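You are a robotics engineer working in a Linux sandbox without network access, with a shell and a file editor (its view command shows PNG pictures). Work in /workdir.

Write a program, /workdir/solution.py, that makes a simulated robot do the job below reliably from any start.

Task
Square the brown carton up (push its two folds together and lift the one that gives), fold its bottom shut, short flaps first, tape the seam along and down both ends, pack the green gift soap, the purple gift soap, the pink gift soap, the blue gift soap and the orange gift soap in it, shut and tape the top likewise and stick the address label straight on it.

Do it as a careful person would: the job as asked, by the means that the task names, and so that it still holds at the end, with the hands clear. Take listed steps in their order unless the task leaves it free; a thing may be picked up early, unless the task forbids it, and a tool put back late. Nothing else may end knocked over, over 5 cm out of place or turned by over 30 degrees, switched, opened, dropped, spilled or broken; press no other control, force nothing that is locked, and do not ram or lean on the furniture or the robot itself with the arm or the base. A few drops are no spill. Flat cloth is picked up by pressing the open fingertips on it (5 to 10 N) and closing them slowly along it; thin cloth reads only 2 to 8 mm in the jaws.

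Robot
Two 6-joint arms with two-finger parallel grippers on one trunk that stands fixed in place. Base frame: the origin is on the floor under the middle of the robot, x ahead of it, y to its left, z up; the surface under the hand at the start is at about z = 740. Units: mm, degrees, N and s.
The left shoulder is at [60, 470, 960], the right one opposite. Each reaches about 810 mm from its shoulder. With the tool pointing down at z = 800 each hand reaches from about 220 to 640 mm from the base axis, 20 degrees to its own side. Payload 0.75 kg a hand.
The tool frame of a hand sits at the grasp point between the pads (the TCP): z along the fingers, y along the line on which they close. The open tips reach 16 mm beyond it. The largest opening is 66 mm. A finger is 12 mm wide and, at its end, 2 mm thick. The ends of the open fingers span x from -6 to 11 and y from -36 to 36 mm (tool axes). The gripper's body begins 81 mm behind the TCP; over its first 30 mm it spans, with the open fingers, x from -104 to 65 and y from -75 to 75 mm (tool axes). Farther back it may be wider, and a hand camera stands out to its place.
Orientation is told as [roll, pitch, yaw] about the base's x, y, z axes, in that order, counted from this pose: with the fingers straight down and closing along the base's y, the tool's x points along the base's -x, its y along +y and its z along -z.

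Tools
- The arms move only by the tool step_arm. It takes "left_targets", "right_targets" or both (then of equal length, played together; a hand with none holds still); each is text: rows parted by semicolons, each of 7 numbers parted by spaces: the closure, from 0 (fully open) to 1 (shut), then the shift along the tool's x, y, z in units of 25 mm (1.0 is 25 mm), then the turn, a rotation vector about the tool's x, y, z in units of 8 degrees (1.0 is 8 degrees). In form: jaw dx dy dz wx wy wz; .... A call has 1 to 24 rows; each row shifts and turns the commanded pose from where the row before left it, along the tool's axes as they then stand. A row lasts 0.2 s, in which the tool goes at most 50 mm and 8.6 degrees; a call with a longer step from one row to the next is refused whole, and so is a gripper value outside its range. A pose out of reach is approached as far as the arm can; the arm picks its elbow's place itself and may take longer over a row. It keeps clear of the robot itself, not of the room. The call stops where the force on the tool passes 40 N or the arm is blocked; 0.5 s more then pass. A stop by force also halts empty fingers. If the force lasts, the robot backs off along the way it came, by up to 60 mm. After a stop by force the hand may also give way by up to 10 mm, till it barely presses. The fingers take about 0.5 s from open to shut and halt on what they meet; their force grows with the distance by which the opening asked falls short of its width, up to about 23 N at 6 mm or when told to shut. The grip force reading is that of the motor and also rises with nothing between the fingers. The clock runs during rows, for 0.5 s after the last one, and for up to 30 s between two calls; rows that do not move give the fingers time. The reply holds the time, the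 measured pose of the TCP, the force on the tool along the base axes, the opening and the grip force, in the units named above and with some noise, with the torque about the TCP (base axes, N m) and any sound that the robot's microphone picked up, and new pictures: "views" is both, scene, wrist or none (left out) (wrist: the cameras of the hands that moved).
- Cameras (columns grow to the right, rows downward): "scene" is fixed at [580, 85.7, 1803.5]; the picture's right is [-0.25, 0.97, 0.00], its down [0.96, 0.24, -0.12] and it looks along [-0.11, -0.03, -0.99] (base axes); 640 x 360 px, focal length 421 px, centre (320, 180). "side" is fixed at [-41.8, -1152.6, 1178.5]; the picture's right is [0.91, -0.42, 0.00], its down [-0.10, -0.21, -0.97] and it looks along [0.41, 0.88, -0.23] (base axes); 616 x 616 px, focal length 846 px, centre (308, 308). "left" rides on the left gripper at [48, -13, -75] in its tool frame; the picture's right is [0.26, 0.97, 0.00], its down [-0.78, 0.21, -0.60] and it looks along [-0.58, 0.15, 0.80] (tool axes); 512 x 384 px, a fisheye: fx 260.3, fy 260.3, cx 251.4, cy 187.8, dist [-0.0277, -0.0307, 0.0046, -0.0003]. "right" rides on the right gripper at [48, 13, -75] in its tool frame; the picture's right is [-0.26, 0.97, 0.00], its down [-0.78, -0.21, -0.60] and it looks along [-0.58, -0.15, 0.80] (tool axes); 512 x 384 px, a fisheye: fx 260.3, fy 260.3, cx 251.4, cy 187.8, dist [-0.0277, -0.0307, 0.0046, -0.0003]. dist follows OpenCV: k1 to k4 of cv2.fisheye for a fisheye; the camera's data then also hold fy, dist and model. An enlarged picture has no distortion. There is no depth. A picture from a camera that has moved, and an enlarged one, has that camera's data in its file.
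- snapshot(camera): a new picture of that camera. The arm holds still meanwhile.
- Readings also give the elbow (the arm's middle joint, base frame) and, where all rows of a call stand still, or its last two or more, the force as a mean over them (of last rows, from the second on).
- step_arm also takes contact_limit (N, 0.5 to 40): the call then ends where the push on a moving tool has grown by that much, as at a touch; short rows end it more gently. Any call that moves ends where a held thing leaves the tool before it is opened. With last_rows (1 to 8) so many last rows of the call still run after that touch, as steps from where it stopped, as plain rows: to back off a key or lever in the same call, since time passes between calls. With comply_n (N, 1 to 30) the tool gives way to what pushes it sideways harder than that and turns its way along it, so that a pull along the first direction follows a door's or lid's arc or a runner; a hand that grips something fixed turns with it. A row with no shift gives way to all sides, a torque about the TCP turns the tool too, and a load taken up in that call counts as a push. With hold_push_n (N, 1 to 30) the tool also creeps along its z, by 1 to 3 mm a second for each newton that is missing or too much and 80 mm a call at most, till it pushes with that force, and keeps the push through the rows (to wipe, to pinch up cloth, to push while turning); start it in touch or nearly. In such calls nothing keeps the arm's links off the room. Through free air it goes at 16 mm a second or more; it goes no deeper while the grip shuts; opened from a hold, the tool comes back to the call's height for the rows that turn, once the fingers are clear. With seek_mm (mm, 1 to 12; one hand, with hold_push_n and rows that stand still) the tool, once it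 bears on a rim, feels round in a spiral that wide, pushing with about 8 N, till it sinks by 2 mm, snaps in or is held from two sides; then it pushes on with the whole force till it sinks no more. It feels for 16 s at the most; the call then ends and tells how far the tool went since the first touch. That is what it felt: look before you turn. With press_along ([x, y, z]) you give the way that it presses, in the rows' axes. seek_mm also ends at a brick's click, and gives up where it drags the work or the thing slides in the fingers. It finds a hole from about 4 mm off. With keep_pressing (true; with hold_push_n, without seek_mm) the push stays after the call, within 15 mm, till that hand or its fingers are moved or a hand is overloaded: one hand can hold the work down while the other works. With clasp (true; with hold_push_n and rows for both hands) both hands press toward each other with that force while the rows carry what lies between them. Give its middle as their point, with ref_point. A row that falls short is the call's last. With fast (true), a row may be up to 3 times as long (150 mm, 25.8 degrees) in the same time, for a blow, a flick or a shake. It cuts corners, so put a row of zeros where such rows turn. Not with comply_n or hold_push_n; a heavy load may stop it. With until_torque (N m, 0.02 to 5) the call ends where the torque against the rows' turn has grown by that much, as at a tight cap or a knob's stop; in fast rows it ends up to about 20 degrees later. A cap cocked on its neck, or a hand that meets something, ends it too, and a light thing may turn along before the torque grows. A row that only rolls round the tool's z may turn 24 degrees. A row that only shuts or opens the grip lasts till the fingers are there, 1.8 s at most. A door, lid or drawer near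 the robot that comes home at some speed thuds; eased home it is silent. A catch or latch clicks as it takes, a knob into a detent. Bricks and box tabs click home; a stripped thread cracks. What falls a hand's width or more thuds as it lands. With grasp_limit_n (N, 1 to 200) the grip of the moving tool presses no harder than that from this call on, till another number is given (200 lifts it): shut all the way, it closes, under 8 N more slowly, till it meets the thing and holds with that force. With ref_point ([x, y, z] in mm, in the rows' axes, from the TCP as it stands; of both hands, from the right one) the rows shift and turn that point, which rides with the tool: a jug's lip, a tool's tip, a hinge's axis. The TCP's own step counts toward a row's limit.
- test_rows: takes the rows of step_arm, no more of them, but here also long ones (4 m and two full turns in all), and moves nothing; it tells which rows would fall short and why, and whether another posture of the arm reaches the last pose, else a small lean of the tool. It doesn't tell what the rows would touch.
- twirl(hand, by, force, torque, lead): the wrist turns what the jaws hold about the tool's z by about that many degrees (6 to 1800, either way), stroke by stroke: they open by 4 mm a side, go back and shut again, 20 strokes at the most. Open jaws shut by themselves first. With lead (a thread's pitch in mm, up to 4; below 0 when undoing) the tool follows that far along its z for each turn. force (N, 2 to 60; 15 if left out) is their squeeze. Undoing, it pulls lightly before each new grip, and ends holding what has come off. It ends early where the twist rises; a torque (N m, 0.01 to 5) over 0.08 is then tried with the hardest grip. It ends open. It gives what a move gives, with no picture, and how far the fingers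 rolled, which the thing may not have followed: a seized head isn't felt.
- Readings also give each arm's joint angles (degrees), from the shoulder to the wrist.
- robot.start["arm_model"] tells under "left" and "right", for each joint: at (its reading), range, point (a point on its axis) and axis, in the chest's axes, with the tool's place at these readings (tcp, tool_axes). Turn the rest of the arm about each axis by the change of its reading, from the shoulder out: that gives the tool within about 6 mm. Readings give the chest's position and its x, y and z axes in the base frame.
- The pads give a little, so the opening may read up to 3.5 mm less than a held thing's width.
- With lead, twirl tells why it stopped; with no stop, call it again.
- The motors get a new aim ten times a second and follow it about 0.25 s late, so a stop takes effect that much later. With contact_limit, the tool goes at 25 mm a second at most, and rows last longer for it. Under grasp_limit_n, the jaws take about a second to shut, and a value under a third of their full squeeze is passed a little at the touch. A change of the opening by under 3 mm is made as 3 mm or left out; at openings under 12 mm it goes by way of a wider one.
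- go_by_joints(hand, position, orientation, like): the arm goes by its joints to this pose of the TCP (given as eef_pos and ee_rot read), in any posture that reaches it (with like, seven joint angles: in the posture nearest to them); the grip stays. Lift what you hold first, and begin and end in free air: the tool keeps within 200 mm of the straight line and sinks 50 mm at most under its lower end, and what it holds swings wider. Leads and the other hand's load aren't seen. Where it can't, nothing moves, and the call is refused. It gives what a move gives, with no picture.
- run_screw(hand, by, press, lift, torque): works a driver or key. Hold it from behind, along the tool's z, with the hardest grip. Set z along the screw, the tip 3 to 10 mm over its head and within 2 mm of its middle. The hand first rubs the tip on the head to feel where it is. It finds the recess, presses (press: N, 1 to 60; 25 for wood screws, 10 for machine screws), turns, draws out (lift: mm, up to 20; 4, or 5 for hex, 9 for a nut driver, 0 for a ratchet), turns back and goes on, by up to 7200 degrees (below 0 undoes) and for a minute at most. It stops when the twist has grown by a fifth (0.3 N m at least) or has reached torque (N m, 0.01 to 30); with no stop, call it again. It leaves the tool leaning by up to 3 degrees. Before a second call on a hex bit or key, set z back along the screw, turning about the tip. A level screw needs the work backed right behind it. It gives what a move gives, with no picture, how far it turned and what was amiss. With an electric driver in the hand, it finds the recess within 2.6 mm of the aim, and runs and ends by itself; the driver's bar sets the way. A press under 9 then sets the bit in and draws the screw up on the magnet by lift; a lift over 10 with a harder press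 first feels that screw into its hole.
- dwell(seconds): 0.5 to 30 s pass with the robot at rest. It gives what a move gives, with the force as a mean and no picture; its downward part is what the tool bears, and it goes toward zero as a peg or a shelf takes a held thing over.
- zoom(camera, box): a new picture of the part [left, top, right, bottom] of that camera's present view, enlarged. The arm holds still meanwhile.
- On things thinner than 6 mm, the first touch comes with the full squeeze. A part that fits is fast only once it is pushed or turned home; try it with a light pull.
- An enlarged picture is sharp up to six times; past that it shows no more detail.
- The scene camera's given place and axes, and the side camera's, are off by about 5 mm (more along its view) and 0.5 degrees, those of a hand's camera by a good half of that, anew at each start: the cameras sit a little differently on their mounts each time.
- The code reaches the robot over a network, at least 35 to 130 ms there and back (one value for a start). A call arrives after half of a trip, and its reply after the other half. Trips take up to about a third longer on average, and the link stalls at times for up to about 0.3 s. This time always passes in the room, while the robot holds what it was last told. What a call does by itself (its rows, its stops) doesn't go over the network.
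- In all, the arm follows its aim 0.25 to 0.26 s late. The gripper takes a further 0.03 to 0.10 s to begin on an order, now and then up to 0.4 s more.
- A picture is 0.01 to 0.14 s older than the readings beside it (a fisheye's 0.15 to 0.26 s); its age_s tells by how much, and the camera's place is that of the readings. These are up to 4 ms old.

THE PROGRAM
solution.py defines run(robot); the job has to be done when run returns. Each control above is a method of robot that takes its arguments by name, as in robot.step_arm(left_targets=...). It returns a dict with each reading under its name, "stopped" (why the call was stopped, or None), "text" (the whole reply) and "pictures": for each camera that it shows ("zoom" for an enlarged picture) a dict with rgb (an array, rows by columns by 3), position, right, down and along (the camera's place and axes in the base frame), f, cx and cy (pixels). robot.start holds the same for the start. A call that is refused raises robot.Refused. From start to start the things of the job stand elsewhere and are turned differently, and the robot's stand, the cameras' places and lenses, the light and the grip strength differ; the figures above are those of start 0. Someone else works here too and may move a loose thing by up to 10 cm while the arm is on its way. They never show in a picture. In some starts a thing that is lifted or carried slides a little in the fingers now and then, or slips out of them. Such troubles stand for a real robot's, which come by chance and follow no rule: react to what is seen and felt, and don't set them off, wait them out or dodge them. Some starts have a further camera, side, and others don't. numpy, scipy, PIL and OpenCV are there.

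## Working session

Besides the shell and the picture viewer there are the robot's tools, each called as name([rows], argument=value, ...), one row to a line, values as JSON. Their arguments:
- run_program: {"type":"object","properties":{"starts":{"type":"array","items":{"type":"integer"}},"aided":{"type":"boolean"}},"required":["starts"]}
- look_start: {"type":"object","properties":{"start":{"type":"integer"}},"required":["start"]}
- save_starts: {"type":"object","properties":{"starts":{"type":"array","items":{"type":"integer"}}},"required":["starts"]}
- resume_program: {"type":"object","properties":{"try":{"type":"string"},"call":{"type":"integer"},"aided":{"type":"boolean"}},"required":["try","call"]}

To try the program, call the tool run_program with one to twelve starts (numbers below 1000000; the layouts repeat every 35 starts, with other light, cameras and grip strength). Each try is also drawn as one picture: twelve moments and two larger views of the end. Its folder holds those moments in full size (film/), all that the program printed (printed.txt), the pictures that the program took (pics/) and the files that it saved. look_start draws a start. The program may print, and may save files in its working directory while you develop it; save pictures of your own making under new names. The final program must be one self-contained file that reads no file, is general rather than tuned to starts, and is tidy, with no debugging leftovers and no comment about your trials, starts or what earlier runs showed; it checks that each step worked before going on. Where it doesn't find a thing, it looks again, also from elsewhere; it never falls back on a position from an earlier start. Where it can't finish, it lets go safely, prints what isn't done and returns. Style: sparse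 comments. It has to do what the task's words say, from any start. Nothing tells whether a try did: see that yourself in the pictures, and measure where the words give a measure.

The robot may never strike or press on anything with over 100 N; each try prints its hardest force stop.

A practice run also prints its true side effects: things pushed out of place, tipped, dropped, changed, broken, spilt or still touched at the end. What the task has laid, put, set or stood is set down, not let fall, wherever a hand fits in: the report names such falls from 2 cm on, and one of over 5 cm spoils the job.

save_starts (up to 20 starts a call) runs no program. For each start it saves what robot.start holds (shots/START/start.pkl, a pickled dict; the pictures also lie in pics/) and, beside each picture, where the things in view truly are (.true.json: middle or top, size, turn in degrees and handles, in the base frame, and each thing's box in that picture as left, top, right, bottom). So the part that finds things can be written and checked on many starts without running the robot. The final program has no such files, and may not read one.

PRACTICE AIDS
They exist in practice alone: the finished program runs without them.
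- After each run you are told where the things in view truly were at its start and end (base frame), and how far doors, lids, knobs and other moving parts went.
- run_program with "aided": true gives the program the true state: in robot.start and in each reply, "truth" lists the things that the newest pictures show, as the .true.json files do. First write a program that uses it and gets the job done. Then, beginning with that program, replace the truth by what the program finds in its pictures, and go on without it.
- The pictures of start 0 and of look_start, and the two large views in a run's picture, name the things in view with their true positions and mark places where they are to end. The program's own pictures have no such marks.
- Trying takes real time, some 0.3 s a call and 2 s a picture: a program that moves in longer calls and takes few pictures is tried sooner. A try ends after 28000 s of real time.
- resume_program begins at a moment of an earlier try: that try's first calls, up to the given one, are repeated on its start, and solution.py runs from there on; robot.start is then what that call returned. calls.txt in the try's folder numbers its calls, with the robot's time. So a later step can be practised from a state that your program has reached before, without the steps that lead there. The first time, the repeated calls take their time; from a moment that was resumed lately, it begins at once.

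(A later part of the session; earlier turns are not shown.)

run_program(starts=[134,98,94,78,87,100,77,96,89,138,102,86], aided=true)

```text
start 134: the program ran to its end; ended at 574 s after 377 calls; force stops 0; side effects: none; picture: runs/132_start134/film.png
truly, at the start (base frame, mm): brown carton middle [423.0, -14.0, 742.0], turned -90.0 degrees; green gift soap middle [287.0, 333.0, 764.0], turned -88.0 degrees; brown carton inside top [384.0, -14.0, 818.0], turned -90.0 degrees; purple gift soap middle [285.0, 223.0, 764.0], turned -95.0 degrees; pink gift soap middle [372.0, 331.0, 764.0], turned -93.0 degrees; blue gift soap middle [370.0, 221.0, 764.0], turned -86.0 degrees; orange gift soap middle [456.0, 275.0, 764.0], turned -89.0 degrees; address label middle [318.0, -480.0, 824.0], turned -91.0 degrees; brown carton front bottom flap middle [339.0, -14.0, 742.0], turned to 0.0 degrees (shut 90.0, open 0.0); brown carton left bottom flap middle [343.0, 21.0, 748.0], turned to 0.0 degrees (shut 90.0, open 0.0); brown carton left wall middle [423.0, 21.0, 748.0], turned to 2.0 degrees (shut 90.0, open 0.0); brown carton back bottom flap middle [340.0, -164.0, 751.0], turned to 0.0 degrees (shut 90.0, open 0.0); soap board middle [371.0, 276.0, 744.0], turned -91.0 degrees; brown carton back wall middle [423.0, -164.0, 751.0], turned to 178.0 degrees (shut 90.0, open 0.0); brown carton left top flap middle [503.0, 21.0, 748.0], turned to 0.0 degrees (shut 90.0, open 0.0); brown carton front top flap middle [507.0, -14.0, 742.0], turned to 0.0 degrees (shut 90.0, open 0.0)
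truly, at the end (base frame, mm): brown carton middle [439.0, 28.0, 742.0], turned -81.0 degrees; green gift soap middle [287.0, 333.0, 764.0], turned -88.0 degrees; brown carton inside top [400.0, 22.0, 819.0], turned -81.0 degrees; purple gift soap middle [285.0, 223.0, 764.0], turned -95.0 degrees; pink gift soap middle [372.0, 331.0, 764.0], turned -93.0 degrees; blue gift soap middle [370.0, 221.0, 764.0], turned -86.0 degrees; orange gift soap middle [456.0, 275.0, 764.0], turned -89.0 degrees; address label middle [318.0, -480.0, 824.0], turned -91.0 degrees; brown carton left bottom flap middle [354.0, 54.0, 767.0], turned to 0.5 degrees (shut 90.0, open 0.0); brown carton front bottom flap middle [356.0, 15.0, 742.0], turned to -0.0 degrees (shut 90.0, open 0.0); brown carton back bottom flap middle [379.0, -127.0, 789.0], turned to -0.8 degrees (shut 90.0, open 0.0); brown carton right bottom flap middle [389.0, -164.0, 764.0], turned to 1.3 degrees (shut 90.0, open 0.0); brown carton left wall middle [433.0, 66.0, 767.0], turned to 16.7 degrees (shut 90.0, open 0.0); red tape gun middle [409.0, -356.0, 778.0], turned -1.0 degrees; brown carton back wall middle [462.0, -114.0, 789.0], turned to 163.3 degrees (shut 90.0, open 0.0); brown carton right wall middle [468.0, -152.0, 763.0], turned to 16.7 degrees (shut 90.0, open 0.0)
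truly, parts that move: brown carton front bottom flap turns from 90 (shut) to 0 (open) degrees: 0 at the start, -0.2 to 0.1 on the way, -0 at the end; brown carton left bottom flap turns from 90 (shut) to 0 (open) degrees: 0 at the start, 0 to 0.5 on the way, 0.5 at the end; brown carton left wall turns from 90 (shut) to 0 (open) degrees: 2 at the start, 2 to 47.8 on the way, 16.7 at the end; brown carton back bottom flap turns from 90 (shut) to 0 (open) degrees: 0 at the start, -1 to 0 on the way, -0.8 at the end; brown carton back wall turns from 90 (shut) to 0 (open) degrees: 178 at the start, 132.2 to 178 on the way, 163.3 at the end; brown carton left top flap turns from 90 (shut) to 0 (open) degrees: 0 at the start, 0 to 0 on the way, 0 at the end; brown carton front top flap turns from 90 (shut) to 0 (open) degrees: 0 at the start, -0.1 to 0.4 on the way, 0 at the end; brown carton back top flap turns from 90 (shut) to 0 (open) degrees: 0 at the start, -0.4 to 0 on the way, -0.4 at the end

start 98: the program ran to its end; ended at 1228 s after 675 calls; force stops 0; side effects: none; picture: runs/132_start98/film.png
truly, at the start (base frame, mm): brown carton middle [466.0, -43.0, 742.0], turned -102.0 degrees; green gift soap middle [588.0, 173.0, 764.0], turned 80.0 degrees; brown carton inside top [427.0, -34.0, 818.0], turned -102.0 degrees; purple gift soap middle [613.0, 280.0, 764.0], turned 73.0 degrees; pink gift soap middle [505.0, 192.0, 764.0], turned 75.0 degrees; blue gift soap middle [531.0, 300.0, 764.0], turned 82.0 degrees; orange gift soap middle [435.0, 266.0, 764.0], turned 79.0 degrees; address label middle [438.0, -535.0, 824.0], turned -87.0 degrees; brown carton back bottom flap middle [352.0, -171.0, 751.0], turned to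 0.0 degrees (shut 90.0, open 0.0); brown carton back wall middle [434.0, -189.0, 751.0], turned to 178.0 degrees (shut 90.0, open 0.0); brown carton front bottom flap middle [384.0, -25.0, 742.0], turned to 0.0 degrees (shut 90.0, open 0.0); brown carton left bottom flap middle [396.0, 9.0, 748.0], turned to 0.0 degrees (shut 90.0, open 0.0); brown carton left wall middle [474.0, -8.0, 748.0], turned to 2.0 degrees (shut 90.0, open 0.0); soap board middle [518.0, 246.0, 744.0], turned 77.0 degrees; brown carton back top flap middle [516.0, -207.0, 751.0], turned to 0.0 degrees (shut 90.0, open 0.0); brown carton front top flap middle [548.0, -61.0, 742.0], turned to 0.0 degrees (shut 90.0, open 0.0)
truly, at the end (base frame, mm): brown carton middle [374.0, -160.0, 787.0], turned 139.0 degrees; green gift soap middle [455.0, -163.0, 762.0], turned 48.0 degrees; brown carton inside top [424.0, -103.0, 748.0], turned 139.0 degrees; purple gift soap middle [360.0, -77.0, 762.0], turned 47.0 degrees; pink gift soap middle [407.0, -120.0, 758.0], turned 49.0 degrees; blue gift soap middle [446.0, -156.0, 792.0], turned 49.0 degrees; orange gift soap middle [366.0, -85.0, 792.0], turned 48.0 degrees; address label middle [438.0, -535.0, 824.0], turned -87.0 degrees; brown carton back top flap middle [479.0, -32.0, 869.0], turned to -19.1 degrees (shut 90.0, open 0.0); brown carton front top flap middle [363.0, -172.0, 868.0], turned to -24.8 degrees (shut 90.0, open 0.0); brown carton right top flap middle [337.0, -27.0, 867.0], turned to -1.3 degrees (shut 90.0, open 0.0); brown carton back wall middle [471.0, -41.0, 787.0], turned to 92.2 degrees (shut 90.0, open 0.0); brown carton left top flap middle [506.0, -174.0, 867.0], turned to 0.9 degrees (shut 90.0, open 0.0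); brown carton right wall middle [338.0, -27.0, 787.0], turned to 87.8 degrees (shut 90.0, open 0.0); brown carton back bottom flap middle [446.0, -70.0, 742.0], turned to 90.0 degrees (shut 90.0, open 0.0); brown carton left wall middle [506.0, -174.0, 787.0], turned to 87.8 degrees (shut 90.0, open 0.0)
truly, parts that move: brown carton back bottom flap turns from 90 (shut) to 0 (open) degrees: 0 at the start, -1.6 to 90.4 on the way, 90 at the end; brown carton back wall turns from 90 (shut) to 0 (open) degrees: 178 at the start, 45 to 178 on the way, 92.2 at the end; brown carton front bottom flap turns from 90 (shut) to 0 (open) degrees: 0 at the start, -3.7 to 90.4 on the way, 90 at the end; brown carton left bottom flap turns from 90 (shut) to 0 (open) degrees: 0 at the start, 0 to 147.3 on the way, 89.9 at the end; brown carton left wall turns from 90 (shut) to 0 (open) degrees: 2 at the start, 2 to 135 on the way, 87.8 at the end; brown carton back top flap turns from 90 (shut) to 0 (open) degrees: 0 at the start, -60 to 16.8 on the way, -19.1 at the end; brown carton front top flap turns from 90 (shut) to 0 (open) degrees: 0 at the start, -55.3 to 2.1 on the way, -24.8 at the end; brown carton left top flap turns from 90 (shut) to 0 (open) degrees: 0 at the start, 0 to 0.9 on the way, 0.9 at the end

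start 94: the program ran to its end; ended at 1429 s after 853 calls; force stops 0; side effects: none; picture: runs/132_start94/film.png
truly, at the start (base frame, mm): brown carton middle [362.0, 89.0, 742.0], turned -76.0 degrees; green gift soap middle [381.0, 406.0, 764.0], turned -88.0 degrees; brown carton inside top [324.0, 80.0, 818.0], turned -76.0 degrees; purple gift soap middle [379.0, 296.0, 764.0], turned -95.0 degrees; pink gift soap middle [466.0, 404.0, 764.0], turned -93.0 degrees; blue gift soap middle [464.0, 294.0, 764.0], turned -86.0 degrees; orange gift soap middle [550.0, 348.0, 764.0], turned -89.0 degrees; address label middle [318.0, -402.0, 824.0], turned -93.0 degrees; brown carton front bottom flap middle [281.0, 69.0, 742.0], turned to 0.0 degrees (shut 90.0, open 0.0); brown carton back bottom flap middle [317.0, -76.0, 751.0], turned to 0.0 degrees (shut 90.0, open 0.0); brown carton left bottom flap middle [276.0, 104.0, 748.0], turned to 0.0 degrees (shut 90.0, open 0.0); brown carton back wall middle [398.0, -56.0, 751.0], turned to 178.0 degrees (shut 90.0, open 0.0); brown carton left wall middle [354.0, 123.0, 748.0], turned to 2.0 degrees (shut 90.0, open 0.0); brown carton right bottom flap middle [329.0, -109.0, 744.0], turned to -0.0 degrees (shut 90.0, open 0.0); soap board middle [465.0, 349.0, 744.0], turned -91.0 degrees; brown carton right wall middle [406.0, -91.0, 744.0], turned to 2.0 degrees (shut 90.0, open 0.0)
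truly, at the end (base frame, mm): brown carton middle [329.0, -126.0, 787.0], turned 142.0 degrees; green gift soap middle [414.0, -125.0, 762.0], turned -131.0 degrees; brown carton inside top [376.0, -65.0, 748.0], turned 142.0 degrees; purple gift soap middle [308.0, -47.0, 762.0], turned -122.0 degrees; pink gift soap middle [362.0, -83.0, 758.0], turned -127.0 degrees; blue gift soap middle [406.0, -114.0, 792.0], turned -131.0 degrees; orange gift soap middle [320.0, -50.0, 792.0], turned -126.0 degrees; address label middle [355.0, -88.0, 835.0], turned -128.0 degrees
truly, parts that move: brown carton front bottom flap turns from 90 (shut) to 0 (open) degrees: 0 at the start, -3.8 to 90.5 on the way, 90 at the end; brown carton back bottom flap turns from 90 (shut) to 0 (open) degrees: 0 at the start, -2.8 to 90.4 on the way, 90 at the end; brown carton left bottom flap turns from 90 (shut) to 0 (open) degrees: 0 at the start, 0 to 155 on the way, 89.7 at the end; brown carton back wall turns from 90 (shut) to 0 (open) degrees: 178 at the start, 45 to 178 on the way, 90.9 at the end; brown carton left wall turns from 90 (shut) to 0 (open) degrees: 2 at the start, 2 to 135 on the way, 89.1 at the end; brown carton right bottom flap turns from 90 (shut) to 0 (open) degrees: -0 at the start, -0.1 to 150.6 on the way, 89.7 at the end; brown carton right wall turns from 90 (shut) to 0 (open) degrees: 2 at the start, 2 to 135 on the way, 89.1 at the end; brown carton left top flap turns from 90 (shut) to 0 (open) degrees: 0 at the start, 0 to 105.6 on the way, 89.9 at the end

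start 78: the program ran to its end; ended at 1418 s after 883 calls; force stops 0; side effects: none; picture: runs/132_start78/film.png
truly, at the start (base frame, mm): brown carton middle [486.0, 84.0, 742.0], turned -88.0 degrees; green gift soap middle [355.0, 440.0, 764.0], turned -98.0 degrees; brown carton inside top [446.0, 82.0, 818.0], turned -88.0 degrees; purple gift soap middle [334.0, 332.0, 764.0], turned -105.0 degrees; pink gift soap middle [438.0, 424.0, 764.0], turned -103.0 degrees; blue gift soap middle [418.0, 316.0, 764.0], turned -96.0 degrees; orange gift soap middle [511.0, 354.0, 764.0], turned -99.0 degrees; address label middle [390.0, -383.0, 824.0], turned -90.0 degrees; brown carton back bottom flap middle [408.0, -69.0, 751.0], turned to 0.0 degrees (shut 90.0, open 0.0); brown carton front bottom flap middle [402.0, 81.0, 742.0], turned to 0.0 degrees (shut 90.0, open 0.0); brown carton left bottom flap middle [404.0, 116.0, 748.0], turned to 0.0 degrees (shut 90.0, open 0.0); brown carton back wall middle [492.0, -66.0, 751.0], turned to 178.0 degrees (shut 90.0, open 0.0); brown carton left wall middle [484.0, 119.0, 748.0], turned to 2.0 degrees (shut 90.0, open 0.0); brown carton back top flap middle [576.0, -62.0, 751.0], turned to 0.0 degrees (shut 90.0, open 0.0); brown carton front top flap middle [569.0, 88.0, 742.0], turned to 0.0 degrees (shut 90.0, open 0.0); brown carton left top flap middle [564.0, 123.0, 748.0], turned to 0.0 degrees (shut 90.0, open 0.0)
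truly, at the end (base frame, mm): brown carton middle [355.0, -112.0, 787.0], turned 145.0 degrees; green gift soap middle [433.0, -105.0, 762.0], turned -123.0 degrees; brown carton inside top [399.0, -49.0, 748.0], turned 145.0 degrees; purple gift soap middle [322.0, -33.0, 762.0], turned -120.0 degrees; pink gift soap middle [379.0, -68.0, 758.0], turned -124.0 degrees; blue gift soap middle [421.0, -101.0, 792.0], turned -127.0 degrees; orange gift soap middle [338.0, -36.0, 792.0], turned -121.0 degrees; address label middle [376.0, -72.0, 835.0], turned -130.0 degrees
truly, parts that move: brown carton back bottom flap turns from 90 (shut) to 0 (open) degrees: 0 at the start, -1.9 to 90.4 on the way, 90 at the end; brown carton front bottom flap turns from 90 (shut) to 0 (open) degrees: 0 at the start, -4 to 90.4 on the way, 90 at the end; brown carton left bottom flap turns from 90 (shut) to 0 (open) degrees: 0 at the start, 0 to 149 on the way, 89.7 at the end; brown carton back wall turns from 90 (shut) to 0 (open) degrees: 178 at the start, 45 to 178 on the way, 92.3 at the end; brown carton left wall turns from 90 (shut) to 0 (open) degrees: 2 at the start, 2 to 135 on the way, 87.7 at the end; brown carton back top flap turns from 90 (shut) to 0 (open) degrees: 0 at the start, -58.4 to 90.3 on the way, 90.2 at the end; brown carton front top flap turns from 90 (shut) to 0 (open) degrees: 0 at the start, -55.5 to 90.3 on the way, 90.2 at the end; brown carton left top flap turns from 90 (shut) to 0 (open) degrees: 0 at the start, 0 to 105.7 on the way, 89.9 at the end

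start 87: the program ran to its end; ended at 1371 s after 835 calls; force stops 0; side effects: none; picture: runs/132_start87/film.png
truly, at the start (base frame, mm): brown carton middle [477.0, 109.0, 742.0], turned -88.0 degrees; green gift soap middle [352.0, 432.0, 764.0], turned -75.0 degrees; brown carton inside top [437.0, 107.0, 818.0], turned -88.0 degrees; purple gift soap middle [375.0, 325.0, 764.0], turned -82.0 degrees; pink gift soap middle [435.0, 450.0, 764.0], turned -80.0 degrees; blue gift soap middle [458.0, 342.0, 764.0], turned -73.0 degrees; orange gift soap middle [530.0, 414.0, 764.0], turned -76.0 degrees; address label middle [367.0, -367.0, 824.0], turned -88.0 degrees; label feeder middle [393.0, -366.0, 786.0], turned -88.0 degrees; soap board middle [446.0, 396.0, 744.0], turned -78.0 degrees; tape board middle [445.0, -299.0, 744.0], turned -88.0 degrees; red tape gun middle [452.0, -238.0, 778.0], turned 2.0 degrees; brown carton left bottom flap middle [396.0, 141.0, 748.0], turned to 0.0 degrees (shut 90.0, open 0.0); brown carton left wall middle [476.0, 144.0, 748.0], turned to 2.0 degrees (shut 90.0, open 0.0); brown carton front bottom flap middle [393.0, 106.0, 742.0], turned to 0.0 degrees (shut 90.0, open 0.0)
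truly, at the end (base frame, mm): brown carton middle [352.0, -91.0, 787.0], turned 144.0 degrees; green gift soap middle [435.0, -83.0, 762.0], turned -125.0 degrees; brown carton inside top [397.0, -29.0, 748.0], turned 144.0 degrees; purple gift soap middle [325.0, -5.0, 762.0], turned -123.0 degrees; pink gift soap middle [382.0, -44.0, 758.0], turned -128.0 degrees; blue gift soap middle [426.0, -75.0, 792.0], turned -124.0 degrees; orange gift soap middle [341.0, -7.0, 792.0], turned -124.0 degrees; address label middle [375.0, -53.0, 835.0], turned -124.0 degrees
truly, parts that move: brown carton left bottom flap turns from 90 (shut) to 0 (open) degrees: 0 at the start, 0 to 146.1 on the way, 89.7 at the end; brown carton left wall turns from 90 (shut) to 0 (open) degrees: 2 at the start, 2 to 135 on the way, 88.9 at the end; brown carton front bottom flap turns from 90 (shut) to 0 (open) degrees: 0 at the start, -5 to 90.4 on the way, 90 at the end; brown carton left top flap turns from 90 (shut) to 0 (open) degrees: 0 at the start, 0 to 105.5 on the way, 89.9 at the end; brown carton front top flap turns from 90 (shut) to 0 (open) degrees: 0 at the start, -55.7 to 90.3 on the way, 90.2 at the end; brown carton back wall turns from 90 (shut) to 0 (open) degrees: 178 at the start, 45 to 178 on the way, 91.1 at the end; brown carton back bottom flap turns from 90 (shut) to 0 (open) degrees: 0 at the start, -1.7 to 90.5 on the way, 90 at the end; brown carton right bottom flap turns from 90 (shut) to 0 (open) degrees: -0 at the start, -0 to 155.7 on the way, 89.7 at the end

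start 100: the program ran to its end; ended at 1417 s after 845 calls; force stops 0; side effects: none; picture: runs/132_start100/film.png
truly, at the start (base frame, mm): brown carton middle [351.0, 55.0, 742.0], turned -100.0 degrees; green gift soap middle [346.0, 420.0, 764.0], turned -103.0 degrees; brown carton inside top [312.0, 62.0, 818.0], turned -100.0 degrees; purple gift soap middle [316.0, 314.0, 764.0], turned -110.0 degrees; pink gift soap middle [428.0, 397.0, 764.0], turned -108.0 degrees; blue gift soap middle [397.0, 291.0, 764.0], turned -101.0 degrees; orange gift soap middle [494.0, 321.0, 764.0], turned -104.0 degrees; address label middle [329.0, -418.0, 824.0], turned -88.0 degrees; brown carton front bottom flap middle [268.0, 70.0, 742.0], turned to 0.0 degrees (shut 90.0, open 0.0); brown carton left bottom flap middle [278.0, 104.0, 748.0], turned to 0.0 degrees (shut 90.0, open 0.0); brown carton left wall middle [357.0, 90.0, 748.0], turned to 2.0 degrees (shut 90.0, open 0.0); brown carton back bottom flap middle [242.0, -78.0, 751.0], turned to 0.0 degrees (shut 90.0, open 0.0); brown carton back wall middle [325.0, -92.0, 751.0], turned to 178.0 degrees (shut 90.0, open 0.0); soap board middle [412.0, 344.0, 744.0], turned -106.0 degrees; brown carton right bottom flap middle [240.0, -113.0, 744.0], turned to -0.0 degrees (shut 90.0, open 0.0); brown carton left top flap middle [436.0, 76.0, 748.0], turned to 0.0 degrees (shut 90.0, open 0.0)
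truly, at the end (base frame, mm): brown carton middle [334.0, -130.0, 787.0], turned 145.0 degrees; green gift soap middle [424.0, -129.0, 762.0], turned -127.0 degrees; brown carton inside top [379.0, -67.0, 748.0], turned 145.0 degrees; purple gift soap middle [311.0, -55.0, 762.0], turned -124.0 degrees; pink gift soap middle [367.0, -91.0, 758.0], turned -125.0 degrees; blue gift soap middle [414.0, -119.0, 792.0], turned -127.0 degrees; orange gift soap middle [322.0, -55.0, 792.0], turned -132.0 degrees; address label middle [361.0, -94.0, 835.0], turned -124.0 degrees
truly, parts that move: brown carton front bottom flap turns from 90 (shut) to 0 (open) degrees: 0 at the start, -5.9 to 90.4 on the way, 90 at the end; brown carton left bottom flap turns from 90 (shut) to 0 (open) degrees: 0 at the start, 0 to 154.8 on the way, 89.7 at the end; brown carton left wall turns from 90 (shut) to 0 (open) degrees: 2 at the start, 2 to 135 on the way, 90.6 at the end; brown carton back bottom flap turns from 90 (shut) to 0 (open) degrees: 0 at the start, -1.7 to 90.5 on the way, 90 at the end; brown carton back wall turns from 90 (shut) to 0 (open) degrees: 178 at the start, 45 to 178 on the way, 89.4 at the end; brown carton right bottom flap turns from 90 (shut) to 0 (open) degrees: -0 at the start, -0 to 146.3 on the way, 89.7 at the end; brown carton left top flap turns from 90 (shut) to 0 (open) degrees: 0 at the start, 0 to 105.7 on the way, 89.9 at the end; brown carton front top flap turns from 90 (shut) to 0 (open) degrees: 0 at the start, -56 to 90.3 on the way, 90.3 at the end

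start 77: the program ran to its end; ended at 1362 s after 827 calls; force stops 0; side effects: none; picture: runs/132_start77/film.png
truly, at the start (base frame, mm): brown carton middle [411.0, 112.0, 742.0], turned -91.0 degrees; green gift soap middle [371.0, 313.0, 764.0], turned -2.0 degrees; brown carton inside top [371.0, 113.0, 818.0], turned -91.0 degrees; purple gift soap middle [481.0, 304.0, 764.0], turned -9.0 degrees; pink gift soap middle [378.0, 398.0, 764.0], turned -7.0 degrees; blue gift soap middle [488.0, 388.0, 764.0], turned 0.0 degrees; orange gift soap middle [441.0, 478.0, 764.0], turned -3.0 degrees; address label middle [374.0, -345.0, 824.0], turned -90.0 degrees; brown carton back bottom flap middle [324.0, -36.0, 751.0], turned to 0.0 degrees (shut 90.0, open 0.0); brown carton back wall middle [408.0, -38.0, 751.0], turned to 178.0 degrees (shut 90.0, open 0.0); brown carton front bottom flap middle [327.0, 114.0, 742.0], turned to 0.0 degrees (shut 90.0, open 0.0); brown carton left bottom flap middle [332.0, 149.0, 748.0], turned to 0.0 degrees (shut 90.0, open 0.0); brown carton left wall middle [412.0, 147.0, 748.0], turned to 2.0 degrees (shut 90.0, open 0.0); brown carton back top flap middle [492.0, -40.0, 751.0], turned to 0.0 degrees (shut 90.0, open 0.0); brown carton front top flap middle [495.0, 110.0, 742.0], turned to 0.0 degrees (shut 90.0, open 0.0); brown carton left top flap middle [491.0, 145.0, 748.0], turned to 0.0 degrees (shut 90.0, open 0.0)
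truly, at the end (base frame, mm): brown carton middle [349.0, -76.0, 787.0], turned 144.0 degrees; green gift soap middle [432.0, -72.0, 762.0], turned -127.0 degrees; brown carton inside top [394.0, -14.0, 748.0], turned 144.0 degrees; purple gift soap middle [329.0, 10.0, 762.0], turned -124.0 degrees; pink gift soap middle [379.0, -33.0, 758.0], turned -125.0 degrees; blue gift soap middle [428.0, -58.0, 792.0], turned -125.0 degrees; orange gift soap middle [337.0, 4.0, 792.0], turned -121.0 degrees; address label middle [373.0, -38.0, 835.0], turned -126.0 degrees
truly, parts that move: brown carton back bottom flap turns from 90 (shut) to 0 (open) degrees: 0 at the start, -2.8 to 90.5 on the way, 90 at the end; brown carton back wall turns from 90 (shut) to 0 (open) degrees: 178 at the start, 45 to 178 on the way, 91.7 at the end; brown carton front bottom flap turns from 90 (shut) to 0 (open) degrees: 0 at the start, -7.9 to 90.4 on the way, 90 at the end; brown carton left bottom flap turns from 90 (shut) to 0 (open) degrees: 0 at the start, 0 to 146.3 on the way, 89.7 at the end; brown carton left wall turns from 90 (shut) to 0 (open) degrees: 2 at the start, 2 to 135 on the way, 88.3 at the end; brown carton back top flap turns from 90 (shut) to 0 (open) degrees: 0 at the start, -60.3 to 90.3 on the way, 90.2 at the end; brown carton front top flap turns from 90 (shut) to 0 (open) degrees: 0 at the start, -54.9 to 90.3 on the way, 90.2 at the end; brown carton left top flap turns from 90 (shut) to 0 (open) degrees: 0 at the start, 0 to 105.6 on the way, 89.9 at the end

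start 96: the program ran to its end; ended at 1432 s after 858 calls; force stops 0; side effects: none; picture: runs/132_start96/film.png
truly, at the start (base frame, mm): brown carton middle [401.0, 159.0, 742.0], turned -66.0 degrees; green gift soap middle [507.0, 360.0, 764.0], turned 73.0 degrees; brown carton inside top [364.0, 143.0, 818.0], turned -66.0 degrees; purple gift soap middle [545.0, 464.0, 764.0], turned 66.0 degrees; pink gift soap middle [427.0, 390.0, 764.0], turned 68.0 degrees; blue gift soap middle [465.0, 493.0, 764.0], turned 75.0 degrees; orange gift soap middle [366.0, 470.0, 764.0], turned 72.0 degrees; address label middle [365.0, -337.0, 824.0], turned -89.0 degrees; brown carton front bottom flap middle [324.0, 125.0, 742.0], turned to 0.0 degrees (shut 90.0, open 0.0); brown carton left bottom flap middle [313.0, 159.0, 748.0], turned to 0.0 degrees (shut 90.0, open 0.0); brown carton back bottom flap middle [385.0, -12.0, 751.0], turned to 0.0 degrees (shut 90.0, open 0.0); brown carton right bottom flap middle [403.0, -42.0, 744.0], turned to -0.0 degrees (shut 90.0, open 0.0); brown carton left wall middle [386.0, 191.0, 748.0], turned to 2.0 degrees (shut 90.0, open 0.0); brown carton back wall middle [461.0, 22.0, 751.0], turned to 178.0 degrees (shut 90.0, open 0.0); brown carton right wall middle [476.0, -10.0, 744.0], turned to 2.0 degrees (shut 90.0, open 0.0); brown carton front top flap middle [477.0, 193.0, 742.0], turned to 0.0 degrees (shut 90.0, open 0.0)
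truly, at the end (base frame, mm): brown carton middle [365.0, -59.0, 787.0], turned 144.0 degrees; green gift soap middle [450.0, -53.0, 762.0], turned 55.0 degrees; brown carton inside top [410.0, 3.0, 748.0], turned 144.0 degrees; purple gift soap middle [348.0, 26.0, 762.0], turned 56.0 degrees; pink gift soap middle [398.0, -14.0, 758.0], turned 54.0 degrees; blue gift soap middle [441.0, -44.0, 792.0], turned 52.0 degrees; orange gift soap middle [359.0, 23.0, 792.0], turned 52.0 degrees; address label middle [382.0, -19.0, 835.0], turned -126.0 degrees
truly, parts that move: brown carton front bottom flap turns from 90 (shut) to 0 (open) degrees: 0 at the start, -5.5 to 90.3 on the way, 90 at the end; brown carton left bottom flap turns from 90 (shut) to 0 (open) degrees: 0 at the start, 0 to 150.6 on the way, 89.7 at the end; brown carton back bottom flap turns from 90 (shut) to 0 (open) degrees: 0 at the start, -2.1 to 90.4 on the way, 90 at the end; brown carton right bottom flap turns from 90 (shut) to 0 (open) degrees: -0 at the start, -0 to 152.1 on the way, 89.7 at the end; brown carton left wall turns from 90 (shut) to 0 (open) degrees: 2 at the start, 2 to 135 on the way, 88.9 at the end; brown carton back wall turns from 90 (shut) to 0 (open) degrees: 178 at the start, 45 to 178 on the way, 91.1 at the end; brown carton right wall turns from 90 (shut) to 0 (open) degrees: 2 at the start, 2 to 135 on the way, 88.9 at the end; brown carton front top flap turns from 90 (shut) to 0 (open) degrees: 0 at the start, -54.8 to 90.3 on the way, 90.3 at the end

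start 89: the program ran to its end; ended at 746 s after 430 calls; force stops 1, the hardest at 40 N; side effects: tape gun is still touched; picture: runs/132_start89/film.png
truly, at the start (base frame, mm): brown carton middle [473.0, 137.0, 742.0], turned -92.0 degrees; green gift soap middle [418.0, 473.0, 764.0], turned -92.0 degrees; brown carton inside top [434.0, 138.0, 818.0], turned -92.0 degrees; purple gift soap middle [408.0, 363.0, 764.0], turned -99.0 degrees; pink gift soap middle [502.0, 466.0, 764.0], turned -97.0 degrees; blue gift soap middle [493.0, 356.0, 764.0], turned -90.0 degrees; orange gift soap middle [582.0, 404.0, 764.0], turned -93.0 degrees; address label middle [430.0, -324.0, 824.0], turned -91.0 degrees; label feeder middle [456.0, -325.0, 786.0], turned -91.0 degrees; soap board middle [498.0, 411.0, 744.0], turned -95.0 degrees; brown carton left bottom flap middle [395.0, 175.0, 748.0], turned to 0.0 degrees (shut 90.0, open 0.0); tape board middle [511.0, -259.0, 744.0], turned -91.0 degrees; brown carton left wall middle [475.0, 172.0, 748.0], turned to 2.0 degrees (shut 90.0, open 0.0); brown carton front bottom flap middle [390.0, 140.0, 742.0], turned to 0.0 degrees (shut 90.0, open 0.0); brown carton left top flap middle [555.0, 170.0, 748.0], turned to 0.0 degrees (shut 90.0, open 0.0); red tape gun middle [520.0, -199.0, 778.0], turned -1.0 degrees
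truly, at the end (base frame, mm): brown carton middle [428.0, -91.0, 870.0], turned -33.0 degrees; green gift soap middle [418.0, 473.0, 764.0], turned -92.0 degrees; brown carton inside top [471.0, -25.0, 905.0], turned -33.0 degrees; purple gift soap middle [408.0, 364.0, 764.0], turned -99.0 degrees; pink gift soap middle [502.0, 466.0, 764.0], turned -97.0 degrees; blue gift soap middle [493.0, 359.0, 764.0], turned -90.0 degrees; orange gift soap middle [582.0, 404.0, 764.0], turned -93.0 degrees; address label middle [430.0, -324.0, 824.0], turned -91.0 degrees
truly, parts that move: brown carton left bottom flap turns from 90 (shut) to 0 (open) degrees: 0 at the start, -0.6 to 154.7 on the way, 92.3 at the end; brown carton left wall turns from 90 (shut) to 0 (open) degrees: 2 at the start, 2 to 135 on the way, 87.5 at the end; brown carton front bottom flap turns from 90 (shut) to 0 (open) degrees: 0 at the start, -6.5 to 90.4 on the way, 90.3 at the end; brown carton left top flap turns from 90 (shut) to 0 (open) degrees: 0 at the start, 0 to 1.4 on the way, 1.3 at the end; brown carton front top flap turns from 90 (shut) to 0 (open) degrees: 0 at the start, -1.6 to 1.7 on the way, 1.3 at the end; brown carton back wall turns from 90 (shut) to 0 (open) degrees: 178 at the start, 45 to 178 on the way, 92.5 at the end; brown carton back bottom flap turns from 90 (shut) to 0 (open) degrees: 0 at the start, -3.2 to 90.3 on the way, 90.3 at the end; brown carton right bottom flap turns from 90 (shut) to 0 (open) degrees: -0 at the start, -0 to 149.1 on the way, 90 at the end

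start 138: the program ran to its end; ended at 1452 s after 868 calls; force stops 0; side effects: none; picture: runs/132_start138/film.png
truly, at the start (base frame, mm): brown carton middle [475.0, 168.0, 742.0], turned -76.0 degrees; green gift soap middle [423.0, 378.0, 764.0], turned -2.0 degrees; brown carton inside top [436.0, 159.0, 818.0], turned -76.0 degrees; purple gift soap middle [532.0, 369.0, 764.0], turned -9.0 degrees; pink gift soap middle [429.0, 462.0, 764.0], turned -7.0 degrees; blue gift soap middle [539.0, 454.0, 764.0], turned 0.0 degrees; orange gift soap middle [491.0, 543.0, 764.0], turned -3.0 degrees; address label middle [416.0, -311.0, 824.0], turned -90.0 degrees; brown carton back bottom flap middle [430.0, 2.0, 751.0], turned to 0.0 degrees (shut 90.0, open 0.0); brown carton front bottom flap middle [393.0, 148.0, 742.0], turned to 0.0 degrees (shut 90.0, open 0.0); brown carton right bottom flap middle [442.0, -31.0, 744.0], turned to -0.0 degrees (shut 90.0, open 0.0); brown carton left bottom flap middle [389.0, 183.0, 748.0], turned to 0.0 degrees (shut 90.0, open 0.0); brown carton back wall middle [511.0, 23.0, 751.0], turned to 178.0 degrees (shut 90.0, open 0.0); brown carton right wall middle [519.0, -12.0, 744.0], turned to 2.0 degrees (shut 90.0, open 0.0); brown carton left wall middle [466.0, 202.0, 748.0], turned to 2.0 degrees (shut 90.0, open 0.0); soap board middle [484.0, 458.0, 744.0], turned -5.0 degrees
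truly, at the end (base frame, mm): brown carton middle [371.0, -42.0, 787.0], turned 142.0 degrees; green gift soap middle [459.0, -46.0, 762.0], turned -129.0 degrees; brown carton inside top [419.0, 18.0, 748.0], turned 142.0 degrees; purple gift soap middle [359.0, 35.0, 762.0], turned -126.0 degrees; pink gift soap middle [401.0, -2.0, 758.0], turned -128.0 degrees; blue gift soap middle [451.0, -35.0, 792.0], turned -129.0 degrees; orange gift soap middle [357.0, 38.0, 792.0], turned -123.0 degrees; address label middle [394.0, -3.0, 835.0], turned -133.0 degrees
truly, parts that move: brown carton back bottom flap turns from 90 (shut) to 0 (open) degrees: 0 at the start, -3.4 to 90.5 on the way, 90 at the end; brown carton front bottom flap turns from 90 (shut) to 0 (open) degrees: 0 at the start, -7.4 to 90.4 on the way, 90 at the end; brown carton right bottom flap turns from 90 (shut) to 0 (open) degrees: -0 at the start, -0 to 158 on the way, 89.7 at the end; brown carton left bottom flap turns from 90 (shut) to 0 (open) degrees: 0 at the start, 0 to 150.8 on the way, 89.7 at the end; brown carton back wall turns from 90 (shut) to 0 (open) degrees: 178 at the start, 45 to 178 on the way, 92.5 at the end; brown carton right wall turns from 90 (shut) to 0 (open) degrees: 2 at the start, 2 to 135 on the way, 87.5 at the end; brown carton left wall turns from 90 (shut) to 0 (open) degrees: 2 at the start, 2 to 135 on the way, 87.5 at the end; brown carton left top flap turns from 90 (shut) to 0 (open) degrees: 0 at the start, 0 to 105.6 on the way, 89.9 at the end

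start 102: the program ran to its end; ended at 1973 s after 1346 calls; force stops 0; side effects: none; picture: runs/132_start102/film.png
truly, at the start (base frame, mm): brown carton middle [394.0, 62.0, 742.0], turned -86.0 degrees; green gift soap middle [302.0, 261.0, 764.0], turned -6.0 degrees; brown carton inside top [354.0, 59.0, 818.0], turned -86.0 degrees; purple gift soap middle [411.0, 245.0, 764.0], turned -13.0 degrees; pink gift soap middle [315.0, 345.0, 764.0], turned -11.0 degrees; blue gift soap middle [423.0, 329.0, 764.0], turned -4.0 degrees; orange gift soap middle [382.0, 421.0, 764.0], turned -7.0 degrees; address label middle [319.0, -400.0, 824.0], turned -91.0 degrees; brown carton front bottom flap middle [310.0, 56.0, 742.0], turned to 0.0 degrees (shut 90.0, open 0.0); brown carton left bottom flap middle [311.0, 91.0, 748.0], turned to 0.0 degrees (shut 90.0, open 0.0); brown carton back bottom flap middle [322.0, -94.0, 751.0], turned to 0.0 degrees (shut 90.0, open 0.0); brown carton left wall middle [391.0, 97.0, 748.0], turned to 2.0 degrees (shut 90.0, open 0.0); brown carton back wall middle [405.0, -87.0, 751.0], turned to 178.0 degrees (shut 90.0, open 0.0); brown carton left top flap middle [471.0, 103.0, 748.0], turned to 0.0 degrees (shut 90.0, open 0.0); brown carton front top flap middle [477.0, 69.0, 742.0], turned to 0.0 degrees (shut 90.0, open 0.0); brown carton back top flap middle [489.0, -81.0, 751.0], turned to -0.0 degrees (shut 90.0, open 0.0)
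truly, at the end (base frame, mm): brown carton middle [344.0, -116.0, 787.0], turned 146.0 degrees; green gift soap middle [424.0, -108.0, 762.0], turned -124.0 degrees; brown carton inside top [388.0, -53.0, 748.0], turned 146.0 degrees; purple gift soap middle [316.0, -39.0, 762.0], turned -125.0 degrees; pink gift soap middle [370.0, -75.0, 758.0], turned -124.0 degrees; blue gift soap middle [414.0, -106.0, 792.0], turned -124.0 degrees; orange gift soap middle [325.0, -45.0, 792.0], turned -125.0 degrees; address label middle [370.0, -78.0, 835.0], turned -122.0 degrees
truly, parts that move: brown carton front bottom flap turns from 90 (shut) to 0 (open) degrees: 0 at the start, -8.3 to 90.4 on the way, 90 at the end; brown carton left bottom flap turns from 90 (shut) to 0 (open) degrees: 0 at the start, 0 to 155.5 on the way, 89.7 at the end; brown carton back bottom flap turns from 90 (shut) to 0 (open) degrees: 0 at the start, -1.7 to 90.5 on the way, 90 at the end; brown carton left wall turns from 90 (shut) to 0 (open) degrees: 2 at the start, 2 to 135 on the way, 89.5 at the end; brown carton back wall turns from 90 (shut) to 0 (open) degrees: 178 at the start, 45 to 178 on the way, 90.5 at the end; brown carton left top flap turns from 90 (shut) to 0 (open) degrees: 0 at the start, -0.1 to 105.7 on the way, 89.9 at the end; brown carton front top flap turns from 90 (shut) to 0 (open) degrees: 0 at the start, -52.1 to 90.3 on the way, 90.1 at the end; brown carton back top flap turns from 90 (shut) to 0 (open) degrees: -0 at the start, -56.8 to 90.3 on the way, 90.2 at the end

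start 86: the program ran to its end; ended at 1459 s after 903 calls; force stops 0; side effects: none; picture: runs/132_start86/film.png
truly, at the start (base frame, mm): brown carton middle [411.0, 90.0, 742.0], turned -88.0 degrees; green gift soap middle [325.0, 437.0, 764.0], turned -91.0 degrees; brown carton inside top [371.0, 89.0, 818.0], turned -88.0 degrees; purple gift soap middle [316.0, 327.0, 764.0], turned -98.0 degrees; pink gift soap middle [409.0, 430.0, 764.0], turned -96.0 degrees; blue gift soap middle [401.0, 320.0, 764.0], turned -89.0 degrees; orange gift soap middle [490.0, 369.0, 764.0], turned -92.0 degrees; address label middle [327.0, -374.0, 824.0], turned -90.0 degrees; brown carton front bottom flap middle [327.0, 87.0, 742.0], turned to 0.0 degrees (shut 90.0, open 0.0); brown carton left bottom flap middle [330.0, 122.0, 748.0], turned to 0.0 degrees (shut 90.0, open 0.0); brown carton back bottom flap middle [332.0, -63.0, 751.0], turned to 0.0 degrees (shut 90.0, open 0.0); brown carton left wall middle [410.0, 125.0, 748.0], turned to 2.0 degrees (shut 90.0, open 0.0); brown carton back wall middle [416.0, -60.0, 751.0], turned to 178.0 degrees (shut 90.0, open 0.0); brown carton left top flap middle [490.0, 127.0, 748.0], turned to 0.0 degrees (shut 90.0, open 0.0); brown carton front top flap middle [495.0, 92.0, 742.0], turned to 0.0 degrees (shut 90.0, open 0.0); brown carton back top flap middle [499.0, -57.0, 751.0], turned to 0.0 degrees (shut 90.0, open 0.0)
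truly, at the end (base frame, mm): brown carton middle [339.0, -107.0, 787.0], turned 144.0 degrees; green gift soap middle [419.0, -105.0, 762.0], turned -128.0 degrees; brown carton inside top [384.0, -44.0, 748.0], turned 144.0 degrees; purple gift soap middle [314.0, -31.0, 762.0], turned -125.0 degrees; pink gift soap middle [366.0, -67.0, 758.0], turned -125.0 degrees; blue gift soap middle [414.0, -96.0, 792.0], turned -122.0 degrees; orange gift soap middle [321.0, -35.0, 792.0], turned -126.0 degrees; address label middle [364.0, -69.0, 835.0], turned -124.0 degrees
truly, parts that move: brown carton front bottom flap turns from 90 (shut) to 0 (open) degrees: 0 at the start, -5.4 to 90.4 on the way, 90 at the end; brown carton left bottom flap turns from 90 (shut) to 0 (open) degrees: 0 at the start, 0 to 155 on the way, 89.7 at the end; brown carton back bottom flap turns from 90 (shut) to 0 (open) degrees: 0 at the start, -1.7 to 90.5 on the way, 90 at the end; brown carton left wall turns from 90 (shut) to 0 (open) degrees: 2 at the start, 2 to 135 on the way, 89.1 at the end; brown carton back wall turns from 90 (shut) to 0 (open) degrees: 178 at the start, 45 to 178 on the way, 90.9 at the end; brown carton left top flap turns from 90 (shut) to 0 (open) degrees: 0 at the start, -0.2 to 105.6 on the way, 89.9 at the end; brown carton front top flap turns from 90 (shut) to 0 (open) degrees: 0 at the start, -52.5 to 90.3 on the way, 90.2 at the end; brown carton back top flap turns from 90 (shut) to 0 (open) degrees: 0 at the start, -59.4 to 90.3 on the way, 90.2 at the end
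```

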